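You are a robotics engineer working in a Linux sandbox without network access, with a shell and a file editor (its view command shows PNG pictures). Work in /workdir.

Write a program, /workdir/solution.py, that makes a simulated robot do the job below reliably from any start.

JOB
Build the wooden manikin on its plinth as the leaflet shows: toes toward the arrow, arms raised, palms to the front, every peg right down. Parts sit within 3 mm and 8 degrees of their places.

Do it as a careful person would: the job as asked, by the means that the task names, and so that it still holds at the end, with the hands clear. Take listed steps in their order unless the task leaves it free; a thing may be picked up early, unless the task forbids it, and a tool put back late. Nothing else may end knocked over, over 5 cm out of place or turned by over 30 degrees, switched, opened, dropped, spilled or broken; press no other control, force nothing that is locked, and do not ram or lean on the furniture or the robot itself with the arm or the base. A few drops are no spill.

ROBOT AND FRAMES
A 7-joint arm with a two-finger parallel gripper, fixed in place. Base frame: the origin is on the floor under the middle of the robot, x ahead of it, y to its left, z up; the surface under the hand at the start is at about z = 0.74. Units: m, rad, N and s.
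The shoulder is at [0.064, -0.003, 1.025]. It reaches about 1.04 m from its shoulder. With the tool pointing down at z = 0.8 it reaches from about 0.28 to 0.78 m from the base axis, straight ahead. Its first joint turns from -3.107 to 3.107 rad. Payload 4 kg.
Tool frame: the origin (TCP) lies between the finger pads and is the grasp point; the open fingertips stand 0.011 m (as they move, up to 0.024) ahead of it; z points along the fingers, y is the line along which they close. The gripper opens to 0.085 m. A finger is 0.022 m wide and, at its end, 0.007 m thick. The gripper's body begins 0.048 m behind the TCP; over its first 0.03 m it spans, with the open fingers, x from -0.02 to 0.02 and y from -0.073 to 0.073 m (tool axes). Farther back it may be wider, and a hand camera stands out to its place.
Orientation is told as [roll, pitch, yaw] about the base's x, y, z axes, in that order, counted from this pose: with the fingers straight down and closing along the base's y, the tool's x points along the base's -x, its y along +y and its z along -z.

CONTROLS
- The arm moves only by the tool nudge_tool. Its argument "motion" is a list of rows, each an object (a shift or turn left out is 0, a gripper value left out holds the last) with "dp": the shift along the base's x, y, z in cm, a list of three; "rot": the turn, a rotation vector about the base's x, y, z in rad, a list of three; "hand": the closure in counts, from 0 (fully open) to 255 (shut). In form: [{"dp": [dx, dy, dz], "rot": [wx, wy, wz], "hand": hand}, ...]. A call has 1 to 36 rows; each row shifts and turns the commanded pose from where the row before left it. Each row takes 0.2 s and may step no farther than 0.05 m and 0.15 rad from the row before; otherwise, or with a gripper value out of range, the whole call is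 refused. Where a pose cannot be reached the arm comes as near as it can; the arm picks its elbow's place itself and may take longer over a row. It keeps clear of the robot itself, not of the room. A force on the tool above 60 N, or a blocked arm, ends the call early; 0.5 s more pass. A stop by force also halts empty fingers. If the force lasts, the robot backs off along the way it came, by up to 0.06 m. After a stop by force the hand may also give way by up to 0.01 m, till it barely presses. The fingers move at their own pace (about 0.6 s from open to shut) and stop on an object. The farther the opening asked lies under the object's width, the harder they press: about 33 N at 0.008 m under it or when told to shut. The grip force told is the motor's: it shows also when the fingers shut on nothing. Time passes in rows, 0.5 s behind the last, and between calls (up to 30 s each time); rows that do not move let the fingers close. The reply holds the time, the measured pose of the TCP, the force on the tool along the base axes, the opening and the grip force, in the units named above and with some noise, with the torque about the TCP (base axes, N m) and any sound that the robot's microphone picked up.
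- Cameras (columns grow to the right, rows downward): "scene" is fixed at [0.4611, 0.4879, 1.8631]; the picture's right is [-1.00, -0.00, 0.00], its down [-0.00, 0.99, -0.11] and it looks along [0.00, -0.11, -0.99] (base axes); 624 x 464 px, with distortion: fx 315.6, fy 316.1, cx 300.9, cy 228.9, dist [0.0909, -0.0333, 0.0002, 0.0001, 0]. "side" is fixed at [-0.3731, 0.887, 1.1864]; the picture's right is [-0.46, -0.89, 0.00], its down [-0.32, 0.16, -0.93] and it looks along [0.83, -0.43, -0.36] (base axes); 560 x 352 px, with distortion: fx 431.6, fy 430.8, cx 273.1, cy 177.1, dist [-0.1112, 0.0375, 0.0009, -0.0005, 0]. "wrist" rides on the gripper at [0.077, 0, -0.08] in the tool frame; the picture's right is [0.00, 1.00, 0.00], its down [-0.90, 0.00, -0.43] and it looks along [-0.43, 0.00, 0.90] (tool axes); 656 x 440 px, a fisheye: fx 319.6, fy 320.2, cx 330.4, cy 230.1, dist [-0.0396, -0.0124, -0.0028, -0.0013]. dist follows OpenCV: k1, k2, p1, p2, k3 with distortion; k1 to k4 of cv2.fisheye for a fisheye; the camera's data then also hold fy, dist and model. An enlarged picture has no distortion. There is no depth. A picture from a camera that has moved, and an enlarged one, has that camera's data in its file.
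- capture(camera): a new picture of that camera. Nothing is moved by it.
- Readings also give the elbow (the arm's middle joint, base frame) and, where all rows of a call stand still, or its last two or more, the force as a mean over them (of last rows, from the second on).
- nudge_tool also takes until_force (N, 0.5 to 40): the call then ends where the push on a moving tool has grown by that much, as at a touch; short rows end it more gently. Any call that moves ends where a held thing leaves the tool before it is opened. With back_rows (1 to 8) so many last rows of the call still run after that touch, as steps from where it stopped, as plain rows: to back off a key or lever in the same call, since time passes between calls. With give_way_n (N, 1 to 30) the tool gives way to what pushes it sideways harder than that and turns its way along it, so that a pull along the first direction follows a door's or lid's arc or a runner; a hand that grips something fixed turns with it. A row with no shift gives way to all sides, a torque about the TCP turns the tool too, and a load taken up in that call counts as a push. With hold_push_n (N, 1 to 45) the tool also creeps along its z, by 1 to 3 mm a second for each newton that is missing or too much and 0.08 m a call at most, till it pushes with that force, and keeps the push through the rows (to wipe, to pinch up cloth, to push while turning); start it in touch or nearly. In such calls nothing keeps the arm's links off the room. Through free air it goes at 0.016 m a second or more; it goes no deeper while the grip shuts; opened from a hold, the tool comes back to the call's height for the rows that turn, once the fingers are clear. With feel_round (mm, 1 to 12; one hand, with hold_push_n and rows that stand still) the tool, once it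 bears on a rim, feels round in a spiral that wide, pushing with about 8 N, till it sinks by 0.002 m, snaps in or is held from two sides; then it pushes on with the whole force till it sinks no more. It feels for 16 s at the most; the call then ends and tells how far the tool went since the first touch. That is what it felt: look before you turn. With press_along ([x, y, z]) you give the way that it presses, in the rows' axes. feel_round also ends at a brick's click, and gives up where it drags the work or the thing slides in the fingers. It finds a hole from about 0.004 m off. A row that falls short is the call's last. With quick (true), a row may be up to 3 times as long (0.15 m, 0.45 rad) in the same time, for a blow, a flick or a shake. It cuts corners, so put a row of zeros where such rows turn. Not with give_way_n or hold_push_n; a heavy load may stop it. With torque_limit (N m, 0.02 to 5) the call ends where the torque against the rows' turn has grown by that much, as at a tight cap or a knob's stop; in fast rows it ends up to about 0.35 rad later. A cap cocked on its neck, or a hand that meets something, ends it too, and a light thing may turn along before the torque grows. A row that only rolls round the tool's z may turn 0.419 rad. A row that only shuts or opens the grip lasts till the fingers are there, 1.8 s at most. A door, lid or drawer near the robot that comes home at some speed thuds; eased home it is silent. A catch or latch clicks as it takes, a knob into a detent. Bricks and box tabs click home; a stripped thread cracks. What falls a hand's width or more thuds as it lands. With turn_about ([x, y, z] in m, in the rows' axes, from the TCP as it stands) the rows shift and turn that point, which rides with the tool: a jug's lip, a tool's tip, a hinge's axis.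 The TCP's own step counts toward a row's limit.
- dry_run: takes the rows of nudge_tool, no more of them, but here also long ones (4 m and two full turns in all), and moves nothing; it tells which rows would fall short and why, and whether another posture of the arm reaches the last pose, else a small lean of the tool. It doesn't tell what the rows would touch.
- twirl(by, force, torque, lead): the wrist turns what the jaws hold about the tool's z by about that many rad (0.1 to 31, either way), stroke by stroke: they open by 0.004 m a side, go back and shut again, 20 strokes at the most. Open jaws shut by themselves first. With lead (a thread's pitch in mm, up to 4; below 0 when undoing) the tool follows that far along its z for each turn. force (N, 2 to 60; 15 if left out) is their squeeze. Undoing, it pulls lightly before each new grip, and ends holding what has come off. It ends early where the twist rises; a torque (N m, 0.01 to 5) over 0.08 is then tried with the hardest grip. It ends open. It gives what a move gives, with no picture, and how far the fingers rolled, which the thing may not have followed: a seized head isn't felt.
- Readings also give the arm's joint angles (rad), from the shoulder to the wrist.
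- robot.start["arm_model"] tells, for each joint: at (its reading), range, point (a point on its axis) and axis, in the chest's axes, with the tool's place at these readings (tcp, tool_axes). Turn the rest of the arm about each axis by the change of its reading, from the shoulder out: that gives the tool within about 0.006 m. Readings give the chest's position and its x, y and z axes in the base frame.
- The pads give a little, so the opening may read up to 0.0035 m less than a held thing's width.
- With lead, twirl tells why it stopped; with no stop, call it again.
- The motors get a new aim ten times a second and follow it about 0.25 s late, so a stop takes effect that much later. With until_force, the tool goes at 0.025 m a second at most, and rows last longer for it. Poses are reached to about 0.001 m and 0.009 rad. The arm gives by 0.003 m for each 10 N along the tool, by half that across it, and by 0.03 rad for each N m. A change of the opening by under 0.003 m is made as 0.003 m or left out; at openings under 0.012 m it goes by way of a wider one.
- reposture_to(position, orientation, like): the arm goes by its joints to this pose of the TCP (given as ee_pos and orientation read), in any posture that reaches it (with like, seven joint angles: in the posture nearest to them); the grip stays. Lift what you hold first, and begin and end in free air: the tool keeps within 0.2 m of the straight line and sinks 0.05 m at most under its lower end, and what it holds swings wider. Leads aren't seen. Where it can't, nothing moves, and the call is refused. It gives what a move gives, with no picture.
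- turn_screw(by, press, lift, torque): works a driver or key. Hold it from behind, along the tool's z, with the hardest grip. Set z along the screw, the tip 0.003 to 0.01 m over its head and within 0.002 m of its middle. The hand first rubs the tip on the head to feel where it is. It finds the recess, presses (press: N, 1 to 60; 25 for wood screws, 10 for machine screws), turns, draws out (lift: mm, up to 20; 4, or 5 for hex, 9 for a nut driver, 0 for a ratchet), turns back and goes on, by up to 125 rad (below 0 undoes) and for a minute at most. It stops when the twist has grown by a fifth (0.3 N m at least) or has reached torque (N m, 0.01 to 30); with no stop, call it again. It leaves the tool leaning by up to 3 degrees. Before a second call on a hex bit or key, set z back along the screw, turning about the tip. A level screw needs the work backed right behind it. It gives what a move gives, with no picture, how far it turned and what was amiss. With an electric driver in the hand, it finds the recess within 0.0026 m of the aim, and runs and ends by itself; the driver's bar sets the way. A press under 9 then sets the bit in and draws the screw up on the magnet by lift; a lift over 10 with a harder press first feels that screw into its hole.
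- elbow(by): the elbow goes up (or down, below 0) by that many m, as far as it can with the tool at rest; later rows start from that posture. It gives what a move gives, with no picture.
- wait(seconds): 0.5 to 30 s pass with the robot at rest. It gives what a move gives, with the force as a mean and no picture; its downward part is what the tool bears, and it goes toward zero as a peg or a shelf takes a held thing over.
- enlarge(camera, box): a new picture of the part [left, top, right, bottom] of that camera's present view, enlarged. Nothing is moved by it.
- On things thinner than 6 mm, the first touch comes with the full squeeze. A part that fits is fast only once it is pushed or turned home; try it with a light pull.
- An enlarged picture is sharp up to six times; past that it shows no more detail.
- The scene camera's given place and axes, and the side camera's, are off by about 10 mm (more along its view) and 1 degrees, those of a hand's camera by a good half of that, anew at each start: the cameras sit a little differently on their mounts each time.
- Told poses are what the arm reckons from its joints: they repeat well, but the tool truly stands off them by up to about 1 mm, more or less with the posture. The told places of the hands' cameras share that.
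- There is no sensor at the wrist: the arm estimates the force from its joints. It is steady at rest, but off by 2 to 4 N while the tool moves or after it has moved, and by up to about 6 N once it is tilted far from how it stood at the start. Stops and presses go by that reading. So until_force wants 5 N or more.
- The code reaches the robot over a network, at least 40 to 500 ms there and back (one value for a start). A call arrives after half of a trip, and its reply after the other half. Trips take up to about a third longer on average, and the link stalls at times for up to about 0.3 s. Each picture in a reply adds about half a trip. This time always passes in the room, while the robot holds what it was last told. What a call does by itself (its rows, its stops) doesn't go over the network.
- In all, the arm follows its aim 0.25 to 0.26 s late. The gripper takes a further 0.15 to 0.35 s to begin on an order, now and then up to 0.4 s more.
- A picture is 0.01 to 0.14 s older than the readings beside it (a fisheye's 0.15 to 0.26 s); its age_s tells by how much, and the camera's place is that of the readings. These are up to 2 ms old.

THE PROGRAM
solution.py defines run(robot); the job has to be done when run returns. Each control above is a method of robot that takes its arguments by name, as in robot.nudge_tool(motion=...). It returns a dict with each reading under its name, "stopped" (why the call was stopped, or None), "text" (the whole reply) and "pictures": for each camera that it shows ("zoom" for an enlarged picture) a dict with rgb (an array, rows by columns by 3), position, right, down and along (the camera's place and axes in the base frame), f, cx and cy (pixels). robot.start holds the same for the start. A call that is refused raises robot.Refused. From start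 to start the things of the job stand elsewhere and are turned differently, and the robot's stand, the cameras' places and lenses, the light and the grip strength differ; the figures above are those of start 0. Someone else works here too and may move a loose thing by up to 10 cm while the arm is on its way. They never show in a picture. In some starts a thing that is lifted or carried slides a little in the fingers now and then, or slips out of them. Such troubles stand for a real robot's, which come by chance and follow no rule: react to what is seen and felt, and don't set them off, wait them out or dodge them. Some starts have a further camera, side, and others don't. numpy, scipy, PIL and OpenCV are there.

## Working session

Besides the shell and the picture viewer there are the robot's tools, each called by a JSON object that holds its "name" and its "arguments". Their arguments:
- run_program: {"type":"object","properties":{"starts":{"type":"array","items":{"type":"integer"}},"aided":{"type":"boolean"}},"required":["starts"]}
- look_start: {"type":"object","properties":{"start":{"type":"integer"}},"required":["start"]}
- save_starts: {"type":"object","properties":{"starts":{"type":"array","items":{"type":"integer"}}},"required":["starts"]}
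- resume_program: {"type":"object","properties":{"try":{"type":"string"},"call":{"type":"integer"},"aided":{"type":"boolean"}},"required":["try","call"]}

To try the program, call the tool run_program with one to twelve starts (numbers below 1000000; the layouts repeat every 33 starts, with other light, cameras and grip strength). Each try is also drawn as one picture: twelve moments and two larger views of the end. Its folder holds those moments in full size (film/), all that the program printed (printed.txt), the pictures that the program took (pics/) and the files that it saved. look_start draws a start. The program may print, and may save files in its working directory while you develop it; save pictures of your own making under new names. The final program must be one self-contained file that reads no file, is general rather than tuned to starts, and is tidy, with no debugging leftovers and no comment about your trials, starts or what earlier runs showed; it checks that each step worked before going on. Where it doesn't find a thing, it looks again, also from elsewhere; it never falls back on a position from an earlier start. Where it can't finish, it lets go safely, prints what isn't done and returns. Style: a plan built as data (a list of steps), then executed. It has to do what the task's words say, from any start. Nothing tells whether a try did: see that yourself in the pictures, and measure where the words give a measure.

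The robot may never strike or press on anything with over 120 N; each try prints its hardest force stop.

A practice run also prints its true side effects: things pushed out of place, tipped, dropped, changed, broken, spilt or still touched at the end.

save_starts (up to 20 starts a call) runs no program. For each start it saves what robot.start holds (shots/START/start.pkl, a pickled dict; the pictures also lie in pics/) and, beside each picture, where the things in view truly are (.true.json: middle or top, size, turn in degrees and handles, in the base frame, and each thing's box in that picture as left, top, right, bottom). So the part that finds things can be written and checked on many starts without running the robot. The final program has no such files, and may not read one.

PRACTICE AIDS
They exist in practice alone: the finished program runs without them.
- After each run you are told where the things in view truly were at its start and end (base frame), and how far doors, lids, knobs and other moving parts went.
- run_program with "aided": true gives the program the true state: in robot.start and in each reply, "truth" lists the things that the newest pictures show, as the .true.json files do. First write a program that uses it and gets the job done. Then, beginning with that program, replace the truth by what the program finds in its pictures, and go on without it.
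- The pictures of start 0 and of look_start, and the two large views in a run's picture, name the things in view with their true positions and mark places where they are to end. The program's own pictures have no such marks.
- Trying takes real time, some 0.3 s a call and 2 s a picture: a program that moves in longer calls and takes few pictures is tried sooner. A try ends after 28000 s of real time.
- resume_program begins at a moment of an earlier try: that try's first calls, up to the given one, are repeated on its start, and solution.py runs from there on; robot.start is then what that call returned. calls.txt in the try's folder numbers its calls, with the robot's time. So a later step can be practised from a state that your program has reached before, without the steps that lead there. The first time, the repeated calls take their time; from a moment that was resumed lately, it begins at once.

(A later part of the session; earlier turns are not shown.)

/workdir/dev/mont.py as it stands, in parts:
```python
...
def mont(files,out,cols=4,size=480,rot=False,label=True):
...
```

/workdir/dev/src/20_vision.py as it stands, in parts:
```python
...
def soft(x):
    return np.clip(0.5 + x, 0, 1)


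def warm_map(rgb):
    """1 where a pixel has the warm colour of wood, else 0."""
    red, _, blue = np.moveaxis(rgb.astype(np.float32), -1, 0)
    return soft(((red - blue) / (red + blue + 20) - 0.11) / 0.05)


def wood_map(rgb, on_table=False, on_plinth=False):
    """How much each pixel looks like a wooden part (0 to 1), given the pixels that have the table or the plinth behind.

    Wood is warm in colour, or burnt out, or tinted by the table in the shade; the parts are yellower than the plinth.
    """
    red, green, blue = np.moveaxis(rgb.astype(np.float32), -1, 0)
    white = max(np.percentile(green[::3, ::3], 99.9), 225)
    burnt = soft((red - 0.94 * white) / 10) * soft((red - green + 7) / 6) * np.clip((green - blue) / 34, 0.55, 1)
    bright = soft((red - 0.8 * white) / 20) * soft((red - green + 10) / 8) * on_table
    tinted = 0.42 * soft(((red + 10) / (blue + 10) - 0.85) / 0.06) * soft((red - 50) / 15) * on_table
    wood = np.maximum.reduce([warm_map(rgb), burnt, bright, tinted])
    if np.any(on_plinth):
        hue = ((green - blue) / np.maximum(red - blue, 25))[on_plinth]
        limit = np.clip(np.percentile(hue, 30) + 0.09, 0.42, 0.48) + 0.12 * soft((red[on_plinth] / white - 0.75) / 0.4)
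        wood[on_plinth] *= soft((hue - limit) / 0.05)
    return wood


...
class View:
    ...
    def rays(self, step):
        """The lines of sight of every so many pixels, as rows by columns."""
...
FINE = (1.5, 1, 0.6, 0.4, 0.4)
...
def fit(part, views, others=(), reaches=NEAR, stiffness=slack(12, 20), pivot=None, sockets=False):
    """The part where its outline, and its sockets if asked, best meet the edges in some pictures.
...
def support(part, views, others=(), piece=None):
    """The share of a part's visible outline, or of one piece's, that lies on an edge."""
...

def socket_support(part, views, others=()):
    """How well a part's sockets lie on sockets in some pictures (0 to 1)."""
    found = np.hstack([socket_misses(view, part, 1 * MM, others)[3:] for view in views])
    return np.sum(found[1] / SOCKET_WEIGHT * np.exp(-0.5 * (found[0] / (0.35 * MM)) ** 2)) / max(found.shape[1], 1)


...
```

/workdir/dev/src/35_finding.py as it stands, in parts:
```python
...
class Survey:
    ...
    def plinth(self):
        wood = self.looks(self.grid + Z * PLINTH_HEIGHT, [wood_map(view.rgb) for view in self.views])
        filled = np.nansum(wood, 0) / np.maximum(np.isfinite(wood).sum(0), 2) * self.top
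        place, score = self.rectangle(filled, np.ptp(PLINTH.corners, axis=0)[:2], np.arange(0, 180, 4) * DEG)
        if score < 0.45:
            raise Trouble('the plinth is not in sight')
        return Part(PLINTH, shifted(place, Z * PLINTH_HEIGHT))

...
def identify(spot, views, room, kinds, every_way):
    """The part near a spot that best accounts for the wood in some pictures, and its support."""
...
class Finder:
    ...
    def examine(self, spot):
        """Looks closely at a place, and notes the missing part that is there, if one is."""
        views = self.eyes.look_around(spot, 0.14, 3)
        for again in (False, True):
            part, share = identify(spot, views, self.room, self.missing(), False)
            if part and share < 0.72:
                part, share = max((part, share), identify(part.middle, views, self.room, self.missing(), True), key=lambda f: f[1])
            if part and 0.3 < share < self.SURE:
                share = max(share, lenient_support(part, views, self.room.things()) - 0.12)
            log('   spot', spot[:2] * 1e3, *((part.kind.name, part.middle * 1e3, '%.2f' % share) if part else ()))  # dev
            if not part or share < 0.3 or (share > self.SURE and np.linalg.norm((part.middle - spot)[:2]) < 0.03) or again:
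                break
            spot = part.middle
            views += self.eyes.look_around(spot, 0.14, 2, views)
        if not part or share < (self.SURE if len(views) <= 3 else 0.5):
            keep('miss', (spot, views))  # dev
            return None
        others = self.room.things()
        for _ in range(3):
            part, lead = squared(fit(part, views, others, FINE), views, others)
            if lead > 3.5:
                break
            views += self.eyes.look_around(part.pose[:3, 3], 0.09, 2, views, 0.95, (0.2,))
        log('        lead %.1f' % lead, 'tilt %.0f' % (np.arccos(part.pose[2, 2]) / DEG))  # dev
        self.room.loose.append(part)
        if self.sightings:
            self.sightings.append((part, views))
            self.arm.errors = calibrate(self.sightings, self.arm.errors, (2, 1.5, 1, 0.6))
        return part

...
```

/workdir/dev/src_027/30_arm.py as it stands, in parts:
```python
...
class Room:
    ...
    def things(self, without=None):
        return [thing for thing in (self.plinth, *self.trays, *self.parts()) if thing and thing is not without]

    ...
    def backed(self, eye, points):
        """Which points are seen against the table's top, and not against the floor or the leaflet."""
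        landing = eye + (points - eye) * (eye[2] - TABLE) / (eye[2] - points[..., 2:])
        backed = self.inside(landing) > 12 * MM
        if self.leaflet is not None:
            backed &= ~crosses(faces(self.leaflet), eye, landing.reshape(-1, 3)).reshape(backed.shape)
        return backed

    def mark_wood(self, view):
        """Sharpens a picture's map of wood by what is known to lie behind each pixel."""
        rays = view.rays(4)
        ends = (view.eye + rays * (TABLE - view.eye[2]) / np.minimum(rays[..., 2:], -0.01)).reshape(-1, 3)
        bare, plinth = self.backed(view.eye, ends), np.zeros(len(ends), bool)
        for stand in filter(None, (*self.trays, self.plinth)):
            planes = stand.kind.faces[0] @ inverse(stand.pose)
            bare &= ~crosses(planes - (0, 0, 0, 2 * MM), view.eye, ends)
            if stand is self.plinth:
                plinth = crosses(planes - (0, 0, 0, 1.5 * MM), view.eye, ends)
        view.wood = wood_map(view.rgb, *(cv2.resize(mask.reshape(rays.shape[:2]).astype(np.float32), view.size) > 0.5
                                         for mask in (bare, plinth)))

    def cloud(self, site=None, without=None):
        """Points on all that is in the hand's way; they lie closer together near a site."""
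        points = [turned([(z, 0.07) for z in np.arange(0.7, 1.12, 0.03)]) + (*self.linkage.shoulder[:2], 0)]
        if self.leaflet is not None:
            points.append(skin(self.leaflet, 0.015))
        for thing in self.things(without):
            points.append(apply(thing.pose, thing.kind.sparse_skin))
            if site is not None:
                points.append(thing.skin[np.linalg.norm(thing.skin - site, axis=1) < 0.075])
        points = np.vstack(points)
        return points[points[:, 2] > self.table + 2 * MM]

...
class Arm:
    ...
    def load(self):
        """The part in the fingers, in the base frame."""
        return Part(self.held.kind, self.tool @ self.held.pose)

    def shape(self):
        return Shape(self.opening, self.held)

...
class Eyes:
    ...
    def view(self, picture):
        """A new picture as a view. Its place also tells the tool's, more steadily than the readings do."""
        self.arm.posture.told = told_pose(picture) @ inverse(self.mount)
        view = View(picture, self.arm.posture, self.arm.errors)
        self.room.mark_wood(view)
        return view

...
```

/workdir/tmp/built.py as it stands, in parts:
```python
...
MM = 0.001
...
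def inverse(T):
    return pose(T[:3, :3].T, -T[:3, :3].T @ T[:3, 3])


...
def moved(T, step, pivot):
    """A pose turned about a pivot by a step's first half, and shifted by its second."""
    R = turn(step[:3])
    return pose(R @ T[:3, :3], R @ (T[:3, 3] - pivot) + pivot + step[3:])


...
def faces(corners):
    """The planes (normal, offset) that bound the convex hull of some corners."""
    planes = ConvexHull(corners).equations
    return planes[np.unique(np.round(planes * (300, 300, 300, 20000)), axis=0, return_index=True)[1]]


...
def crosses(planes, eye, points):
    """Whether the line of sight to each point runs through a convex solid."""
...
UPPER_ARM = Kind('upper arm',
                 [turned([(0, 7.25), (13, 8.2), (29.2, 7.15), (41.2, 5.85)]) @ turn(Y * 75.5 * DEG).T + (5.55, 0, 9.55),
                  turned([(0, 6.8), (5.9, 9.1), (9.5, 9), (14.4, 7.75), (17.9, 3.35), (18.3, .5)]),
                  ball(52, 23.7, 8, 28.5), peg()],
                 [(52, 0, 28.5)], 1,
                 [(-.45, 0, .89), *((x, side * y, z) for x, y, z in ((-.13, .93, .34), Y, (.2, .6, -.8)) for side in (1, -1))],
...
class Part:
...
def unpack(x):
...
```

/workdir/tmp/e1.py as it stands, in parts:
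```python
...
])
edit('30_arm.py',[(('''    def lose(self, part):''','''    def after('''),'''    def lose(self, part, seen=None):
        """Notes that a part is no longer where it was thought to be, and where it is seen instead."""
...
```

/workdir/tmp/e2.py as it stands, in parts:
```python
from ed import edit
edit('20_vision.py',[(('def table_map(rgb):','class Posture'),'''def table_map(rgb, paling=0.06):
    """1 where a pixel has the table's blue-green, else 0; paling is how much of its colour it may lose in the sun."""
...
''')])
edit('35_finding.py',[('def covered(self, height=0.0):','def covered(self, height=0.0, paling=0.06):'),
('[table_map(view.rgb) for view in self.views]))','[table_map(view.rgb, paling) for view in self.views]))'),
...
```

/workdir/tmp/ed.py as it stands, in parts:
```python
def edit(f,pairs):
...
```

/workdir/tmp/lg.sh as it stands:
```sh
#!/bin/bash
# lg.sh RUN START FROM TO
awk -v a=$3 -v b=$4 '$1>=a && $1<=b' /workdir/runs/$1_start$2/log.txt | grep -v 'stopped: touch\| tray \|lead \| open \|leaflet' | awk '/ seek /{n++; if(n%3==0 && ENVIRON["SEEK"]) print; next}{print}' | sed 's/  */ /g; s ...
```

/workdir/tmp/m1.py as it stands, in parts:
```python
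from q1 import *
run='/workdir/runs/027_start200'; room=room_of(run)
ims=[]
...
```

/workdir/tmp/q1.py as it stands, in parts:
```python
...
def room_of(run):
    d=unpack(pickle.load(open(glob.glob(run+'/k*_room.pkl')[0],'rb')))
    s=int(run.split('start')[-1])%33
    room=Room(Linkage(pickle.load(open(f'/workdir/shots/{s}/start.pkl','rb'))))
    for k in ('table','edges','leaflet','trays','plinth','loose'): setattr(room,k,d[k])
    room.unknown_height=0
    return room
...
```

View /workdir/tmp/a.png

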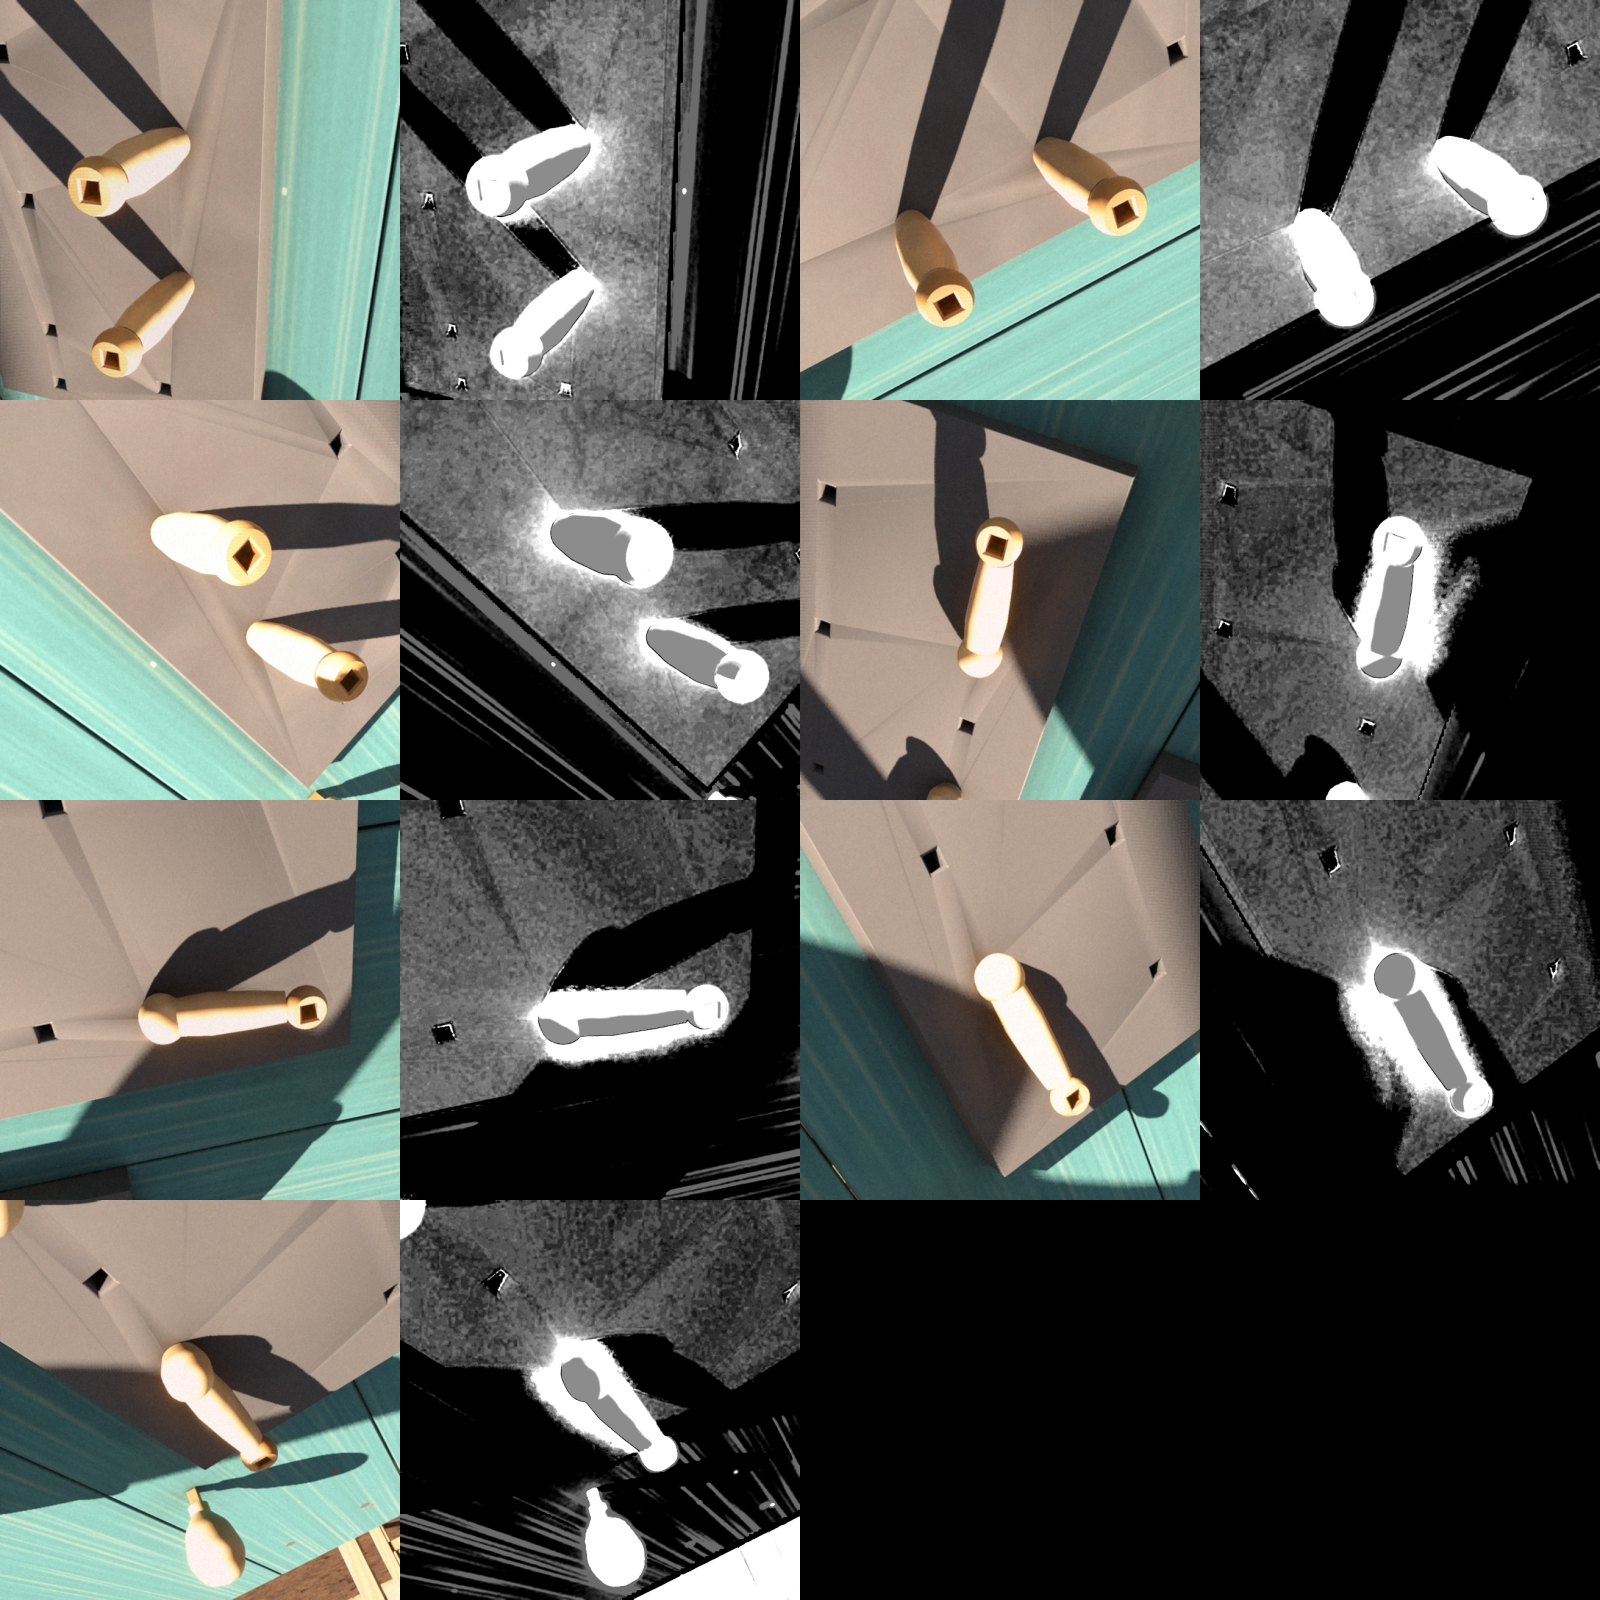

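```bash
cd /workdir/tmp; sed -n 94,108p ../dev/src/30_arm.py >/dev/null; cat > e3.py <<'E'
from ed import edit
edit('20_vision.py',[(('def warm_map(rgb):','''    if np.any(on_plinth):'''),'''def warmth(rgb):
    red, _, blue = np.moveaxis(rgb.astype(np.float32), -1, 0)
    return (red - blue) / (red + blue + 20)


def warm_map(rgb, cast=0.0):
    """1 where a pixel has the warm colour of wood, else 0; cast is the warmth that is merely the light's."""
    return soft((warmth(rgb) - 0.11 - cast) / 0.05)


def wood_map(rgb, on_table=False, on_tray=False, on_plinth=False):
    """How much each pixel looks like a wooden part (0 to 1), given what the pixels have behind them.

    Wood is warm in colour, or burnt out, or tinted by the table in the shade. The parts are warmer than a grey tray
    is in the same light, and yellower than the plinth.
    """
    red, green, blue = np.moveaxis(rgb.astype(np.float32), -1, 0)
    white = max(np.percentile(green[::3, ::3], 99.9), 225)
    grey = warmth(rgb)[on_tray & (red < 0.85 * white)]
    cast = np.float32(0.7 * max(np.percentile(np.r_[grey[grey < 0.15], 0], 80), 0)) * on_tray
    burnt = soft((red - 0.94 * white) / 10) * soft((red - green + 7) / 6) * np.clip((green - blue) / 34, 0.55, 1)
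    bright = soft((red - 0.8 * white) / 20) * on_table + soft((red - 0.9 * white) / 14) * on_tray
    tinted = 0.42 * soft(((red + 10) / (blue + 10) - 0.85) / 0.06) * soft((red - 50) / 15) * on_table
    wood = np.maximum.reduce([warm_map(rgb, cast), burnt, bright * soft((red - green + 10) / 8), tinted])
'''),
('''def socket_support(''','''def polished(part, views, others):
    """The best of many fine fits around a doubtful pose, and its support; these heed edges alone, and not colour."""
    best = (part, support(part, views, others))
    for step in np.random.default_rng(0).normal(0, np.repeat((0.15, 2 * MM), 3), (30, 6)):
        seen = fit(Part(part.kind, moved(best[0].pose, step, best[0].middle)), views[-3:], others, (2, 2, 2) + FINE)
        best = max(best, (seen, support(seen, views, others)), key=lambda f: f[1])
    return best


def socket_support(''')])
edit('30_arm.py',[(('''        bare, plinth = self.backed(''','''    def cloud('''),'''        bare, tray, plinth = self.backed(view.eye, ends), *np.zeros((2, len(ends)), bool)
        for stand in filter(None, (*self.trays, self.plinth)):
            planes = stand.kind.faces[0] @ inverse(stand.pose)
            bare &= ~crosses(planes - (0, 0, 0, 2 * MM), view.eye, ends)
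            (plinth if stand is self.plinth else tray)[crosses(planes - (0, 0, 0, 1.5 * MM), view.eye, ends)] = True
        view.wood = wood_map(view.rgb, *(cv2.resize(mask.reshape(rays.shape[:2]).astype(np.float32), view.size) > 0.5
                                         for mask in (bare, tray & ~plinth, plinth)))

''')])
edit('35_finding.py',[('''            if part and 0.3 < share < self.SURE:
''','''            if part and 0.25 < share < self.SURE:
                part, share = polished(part, views, self.room.things())
            if part and 0.3 < share < self.SURE:
''')])
E
python3 e3.py; cat > m2.py <<'E'
from q1 import *
run='/workdir/runs/027_start200'; room=room_of(run)
ims=[]
for f in sorted(glob.glob(run+'/k0[01]*_miss.pkl')):
    spot,views=unpack(pickle.load(open(f,'rb')))
    for v in views: room.mark_wood(v)
    t=time.time(); part,share=identify(spot,views[:3],room,[UPPER_ARM],False); t1=time.time()
    if part: p2,s2=polished(part,views[:3],room.things())
    print(f[-13:],spot,part and (part.middle,round(share,2),p2.middle,round(s2,2)),'%.1f %.1f'%(t1-t,time.time()-t1))
    if len(ims)<12: ims+=[(v.wood*255).astype(np.uint8)[...,None].repeat(3,2) for v in views[:3]]
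print(v.wood.dtype)
mont(ims,'/workdir/tmp/a.png',6,280)
E
python3 m2.py
```

```text
k003_miss.pkl [0.283 0.434 0.764] None 0.3 0.0
k004_miss.pkl [0.25  0.459 0.764] None 0.3 0.0
k005_miss.pkl [0.312 0.401 0.764] None 0.3 0.0
k006_miss.pkl [0.695 0.045 0.77 ] (array([0.701, 0.051, 0.767]), np.float64(0.88), array([0.701, 0.051, 0.767]), np.float64(0.88)) 2.1 3.2
k007_miss.pkl [0.695 0.045 0.77 ] (array([0.701, 0.051, 0.767]), np.float64(0.89), array([0.701, 0.051, 0.767]), np.float64(0.89)) 2.1 3.3
k008_miss.pkl [0.699 0.044 0.763] (array([0.701, 0.051, 0.767]), np.float64(0.83), array([0.701, 0.051, 0.767]), np.float64(0.84)) 2.1 3.3
k009_miss.pkl [0.589 0.135 0.764] None 0.3 0.0
k010_miss.pkl [0.698 0.047 0.767] (array([0.701, 0.051, 0.767]), np.float64(0.84), array([0.701, 0.051, 0.767]), np.float64(0.84)) 1.8 2.4
k011_miss.pkl [0.649 0.096 0.764] (array([0.682, 0.064, 0.762]), np.float64(0.13), array([0.69 , 0.056, 0.766]), np.float64(0.39)) 0.7 2.4
k012_miss.pkl [0.343 0.38  0.764] None 0.2 0.0
k014_miss.pkl [0.288 0.429 0.764] None 0.2 0.0
k015_miss.pkl [0.317 0.4   0.764] None 0.2 0.0
k016_miss.pkl [0.254 0.456 0.764] None 0.2 0.0
k017_miss.pkl [0.263 0.459 0.754] None 0.2 0.0
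k018_miss.pkl [0.589 0.135 0.764] None 0.2 0.0
k019_miss.pkl [0.691 0.054 0.764] (array([0.701, 0.051, 0.767]), np.float64(0.83), array([0.701, 0.051, 0.767]), np.float64(0.83)) 1.6 3.3
float32
```

View /workdir/tmp/a.png

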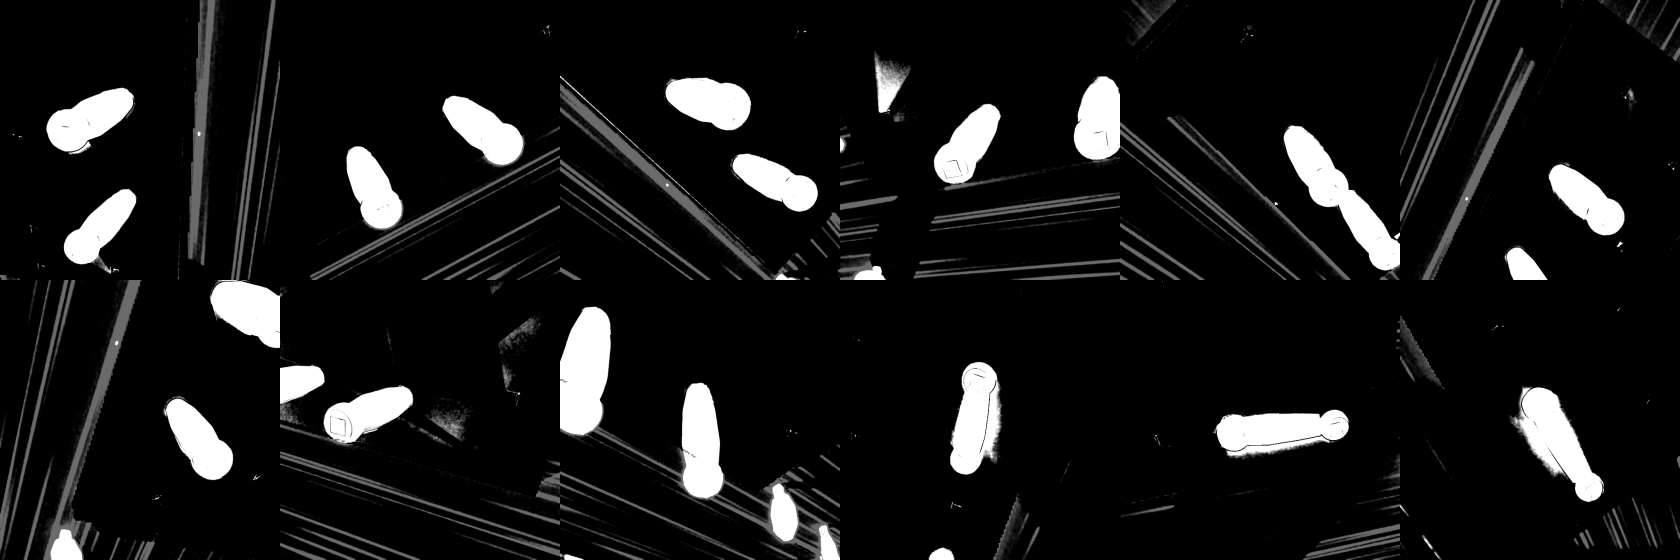

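```bash
cd /workdir; tmp/lg.sh 027 217 400 1250 | grep -v "lined up\| heap" | head -90
```

```text
 402 spot [506.2 148.51] hand [504.1 147.32 764.76] 0.94
 402 explored; missing [] surveys 1 [-15.93 1.39 -1.53 -1.25 -4.97 -9.25 -1.56 -0.32 0.69 -0.02 -0.57]
 402 == right foot cost 1.70 final w 15.8 tilts 18 30 tcp [1.55 2.68 39.56]
 420 at pick [-0.06 -0.15 0.09] [-0.19 -0.33 -0.13] 0.97
 427 closed 15.2 for 15.8 [-0.7 0.5 -0.2] 28.9
 439 socket plinth [-0.34 -0.07 -0.03] [0.02 0.2 0. ] 0.96
 451 slid? 0.3 mm, 0.93 -> 0.95
 455 down to 11.4 [0.3 -0.1 0.9]
 456 slid? 0.2 mm, 0.96 -> 0.97
 456 miss [-0.02 -0.05 10.95]
 464 socket plinth [0.12 -0.04 -0.06] [0.02 -0.03 0.01] 0.94
 476 slid? 0.2 mm, 0.92 -> 0.93
 480 down to 11.2 [-0.2 0.1 0.9]
 481 slid? 0.2 mm, 0.94 -> 0.94
 481 miss [0.2 -0.05 10.61]
 485 down to 11.3 [0.6 -0.3 -0.2]
 486 slid? 0.6 mm, 0.83 -> 0.97
 486 miss [-0.22 -0.02 10.71]
 490 down to 11.1 [0. 0. 1.7]
 491 slid? 1.1 mm, 0.60 -> 0.99
 491 miss [0.15 -0.1 10.39]
 496 down to 10.8 [-1.9 -1.9 -0.1]
 497 slid? 0.7 mm, 0.68 -> 0.98
 497 miss [1.59 0.04 10.39]
 502 down to 10.7 [-0.1 -2.5 -0.2]
 503 slid? 0.8 mm, 0.68 -> 0.99
 503 miss [-0.26 0.19 10.28]
 508 down to 10.7 [-0.5 -1.8 -1.5]
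 509 slid? 1.3 mm, 0.53 -> 0.94
 509 miss [0.38 0.43 10.42]
 514 down to 11.0 [2.1 0.8 -0.5]
 516 slid? 0.7 mm, 0.70 -> 0.99
 516 miss [0.04 -1.49 10.45]
 524 socket plinth [-0.03 0.23 -0.02] [-0.05 0.13 -0.02] 0.92
 545 slid? 0.7 mm, 0.81 -> 0.93
 554 down to 11.0 [0.3 -0.2 0.6]
 555 slid? 0.7 mm, 0.81 -> 0.80
 555 miss [1.5 -0.52 10.74]
 559 down to 11.0 [0. 0.6 0.6]
 560 slid? 0.7 mm, 0.80 -> 0.88
 560 miss [1.08 -0.66 10.59]
 565 down to 10.9 [0.7 -0.3 2.3]
 566 slid? 0.6 mm, 0.76 -> 0.93
 566 miss [1.73 -0.91 10.53]
 570 down to 10.8 [0.3 0.5 0.1]
 572 slid? 1.1 mm, 0.70 -> 0.84
 572 miss [2.57 -0.28 10.46]
 576 down to 11.0 [0.2 -0.7 -1.3]
 578 slid? 1.1 mm, 0.58 -> 0.86
 578 miss [0.62 -0.6 9.99]
 583 down to 10.5 [-0.2 0. -1.9]
 584 slid? 1.8 mm, 0.85 -> 0.88
 584 miss [1.8 0.31 10.06]
 589 down to 10.3 [0.6 -1.5 1.1]
 590 slid? 1.1 mm, 0.85 -> 0.82
 590 miss [1.51 -1.47 9.93]
 600 socket plinth [0.24 0.16 0.24] [0.09 -0.06 0.03] 0.94
 622 slid? 1.6 mm, 0.89 -> 0.87
 627 down to 10.0 [0.4 0.4 0.1]
 628 slid? 1.7 mm, 0.80 -> 0.88
 628 miss [-1.64 0.13 9.47]
 631 down to 10.1 [0. 0.3 -1. ]
 632 slid? 0.2 mm, 0.87 -> 0.90
 632 miss [-1.07 1.06 9.47]
 636 down to 9.9 [-2.7 -3.4 16.4]
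 637 slid? 0.5 mm, 0.74 -> 0.90
 637 miss [-0.99 1.61 9.08]
 642 down to 9.6 [2. 2.7 -12.6]
 643 slid? 0.5 mm, 0.75 -> 0.91
 643 miss [0.15 0.7 9.29]
 648 down to 9.8 [0.5 -2.2 -2.7]
 650 slid? 0.4 mm, 0.79 -> 0.90
 650 miss [-1.92 0.07 9.11]
 654 down to 9.8 [-1.8 -1.5 -0.2]
 655 slid? 0.5 mm, 0.76 -> 0.92
 655 miss [-1.75 1.45 9.22]
 660 down to 9.4 [0.4 0.5 0.7]
 661 slid? 0.4 mm, 0.76 -> 0.90
 661 miss [-0.81 -0.43 9.08]
 670 down to 10.0 [-1.9 0.7 1.1]
 671 slid? 0.5 mm, 0.74 -> 0.74
 671 miss [0.73 1.6 9.3 ]
 674 down to 9.9 [0. -0.8 -0.4]
 675 slid? 0.5 mm, 0.75 -> 0.73
 675 miss [-0.41 1.36 9.45]
 679 down to 9.4 [-2.3 -3.3 16. ]
 680 slid? 1.5 mm, 0.65 -> 0.85
 680 miss [1.06 2.91 10.59]
 686 down to 9.5 [-6.1 0.9 12.3]
 687 slid? 7.8 mm, 0.22 -> 0.60
```

```bash
cd /workdir; ls; ls dev dev/src; wc -l dev/src/*.py; cat tmp/lg.sh; cat dev/devhead.py
```

```text
dev
exp
pics
rooms
runs
shots
solution.py
start0
tmp
dev:
P.json
Pout.json
__pycache__
base.py
brief.py
collect.py
data.py
devhead.py
dv.py
exp1.py
exp2.py
exp3.py
exp4.py
exp5.py
fitshape.py
lib.py
mock.py
mont.py
shp.py
src
src_016
src_017
src_018
src_024
src_025
src_026
src_027

dev/src:
00_head.py
10_models.py
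20_vision.py
30_arm.py
35_finding.py
40_plan.py
50_job.py
   141 dev/src/00_head.py
   214 dev/src/10_models.py
   418 dev/src/20_vision.py
   387 dev/src/30_arm.py
   430 dev/src/35_finding.py
   249 dev/src/40_plan.py
   491 dev/src/50_job.py
  2330 total
#!/bin/bash
# lg.sh RUN START FROM TO
awk -v a=$3 -v b=$4 '$1>=a && $1<=b' /workdir/runs/$1_start$2/log.txt | grep -v 'stopped: touch\| tray \|lead \| open \|leaflet' | awk '/ seek /{n++; if(n%3==0 && ENVIRON["SEEK"]) print; next}{print}' | sed 's/  */ /g; s/\[ /[/g' | cut -c1-120
import sys as _sys, pickle as _pickle, time as _time
_LOG = [None]
_CLOCK = [None]
def log(*a):
    np.set_printoptions(precision=2, suppress=True, linewidth=200)
    t = '%4.0f' % _CLOCK[0].reply['t'] if _CLOCK[0] else ''
    if _LOG[0]: print(t, *a, file=_LOG[0], flush=True)
_KEPT = []
def _pack(x):
    if isinstance(x, View):
        return ('View', dict(x.lens), cv2.imencode('.jpg', x.raw, [1, 97])[1], vars(x.posture), x.errors)
    if isinstance(x, Part): return ('Part', x.kind.name, x.pose)
    if isinstance(x, dict): return {k: _pack(v) for k, v in x.items()}
    if isinstance(x, (list, tuple)): return [_pack(y) for y in x]
    return x
def unpack(x):
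    if isinstance(x, tuple) and x[0] == 'View':
        p = Posture.__new__(Posture)
        if len(x) == 6: vars(p).update(told=x[3], opening=x[4], motions=np.zeros((6, 5))); e = np.r_[turn_vector(x[5][:3, :3]), x[5][:3, 3], np.zeros(5)]
        else: vars(p).update(x[3]); e = x[4]
        return View(dict(x[1], rgb=cv2.imdecode(x[2], 1)), p, e)
    if isinstance(x, tuple): return Part(next(k for k in (PLINTH, *KINDS, *TRAYS) if k.name == x[1]), x[2])
    if isinstance(x, dict): return {k: unpack(v) for k, v in x.items()}
    if isinstance(x, list): return [unpack(y) for y in x]
    return x
def keep(name, x):
    if _LOG[0] is None or _LOG[0] is _sys.stdout: return
    _KEPT.append(name)
    _pickle.dump(_pack(x), open('k%03d_%s.pkl' % (len(_KEPT), name), 'wb'))
```

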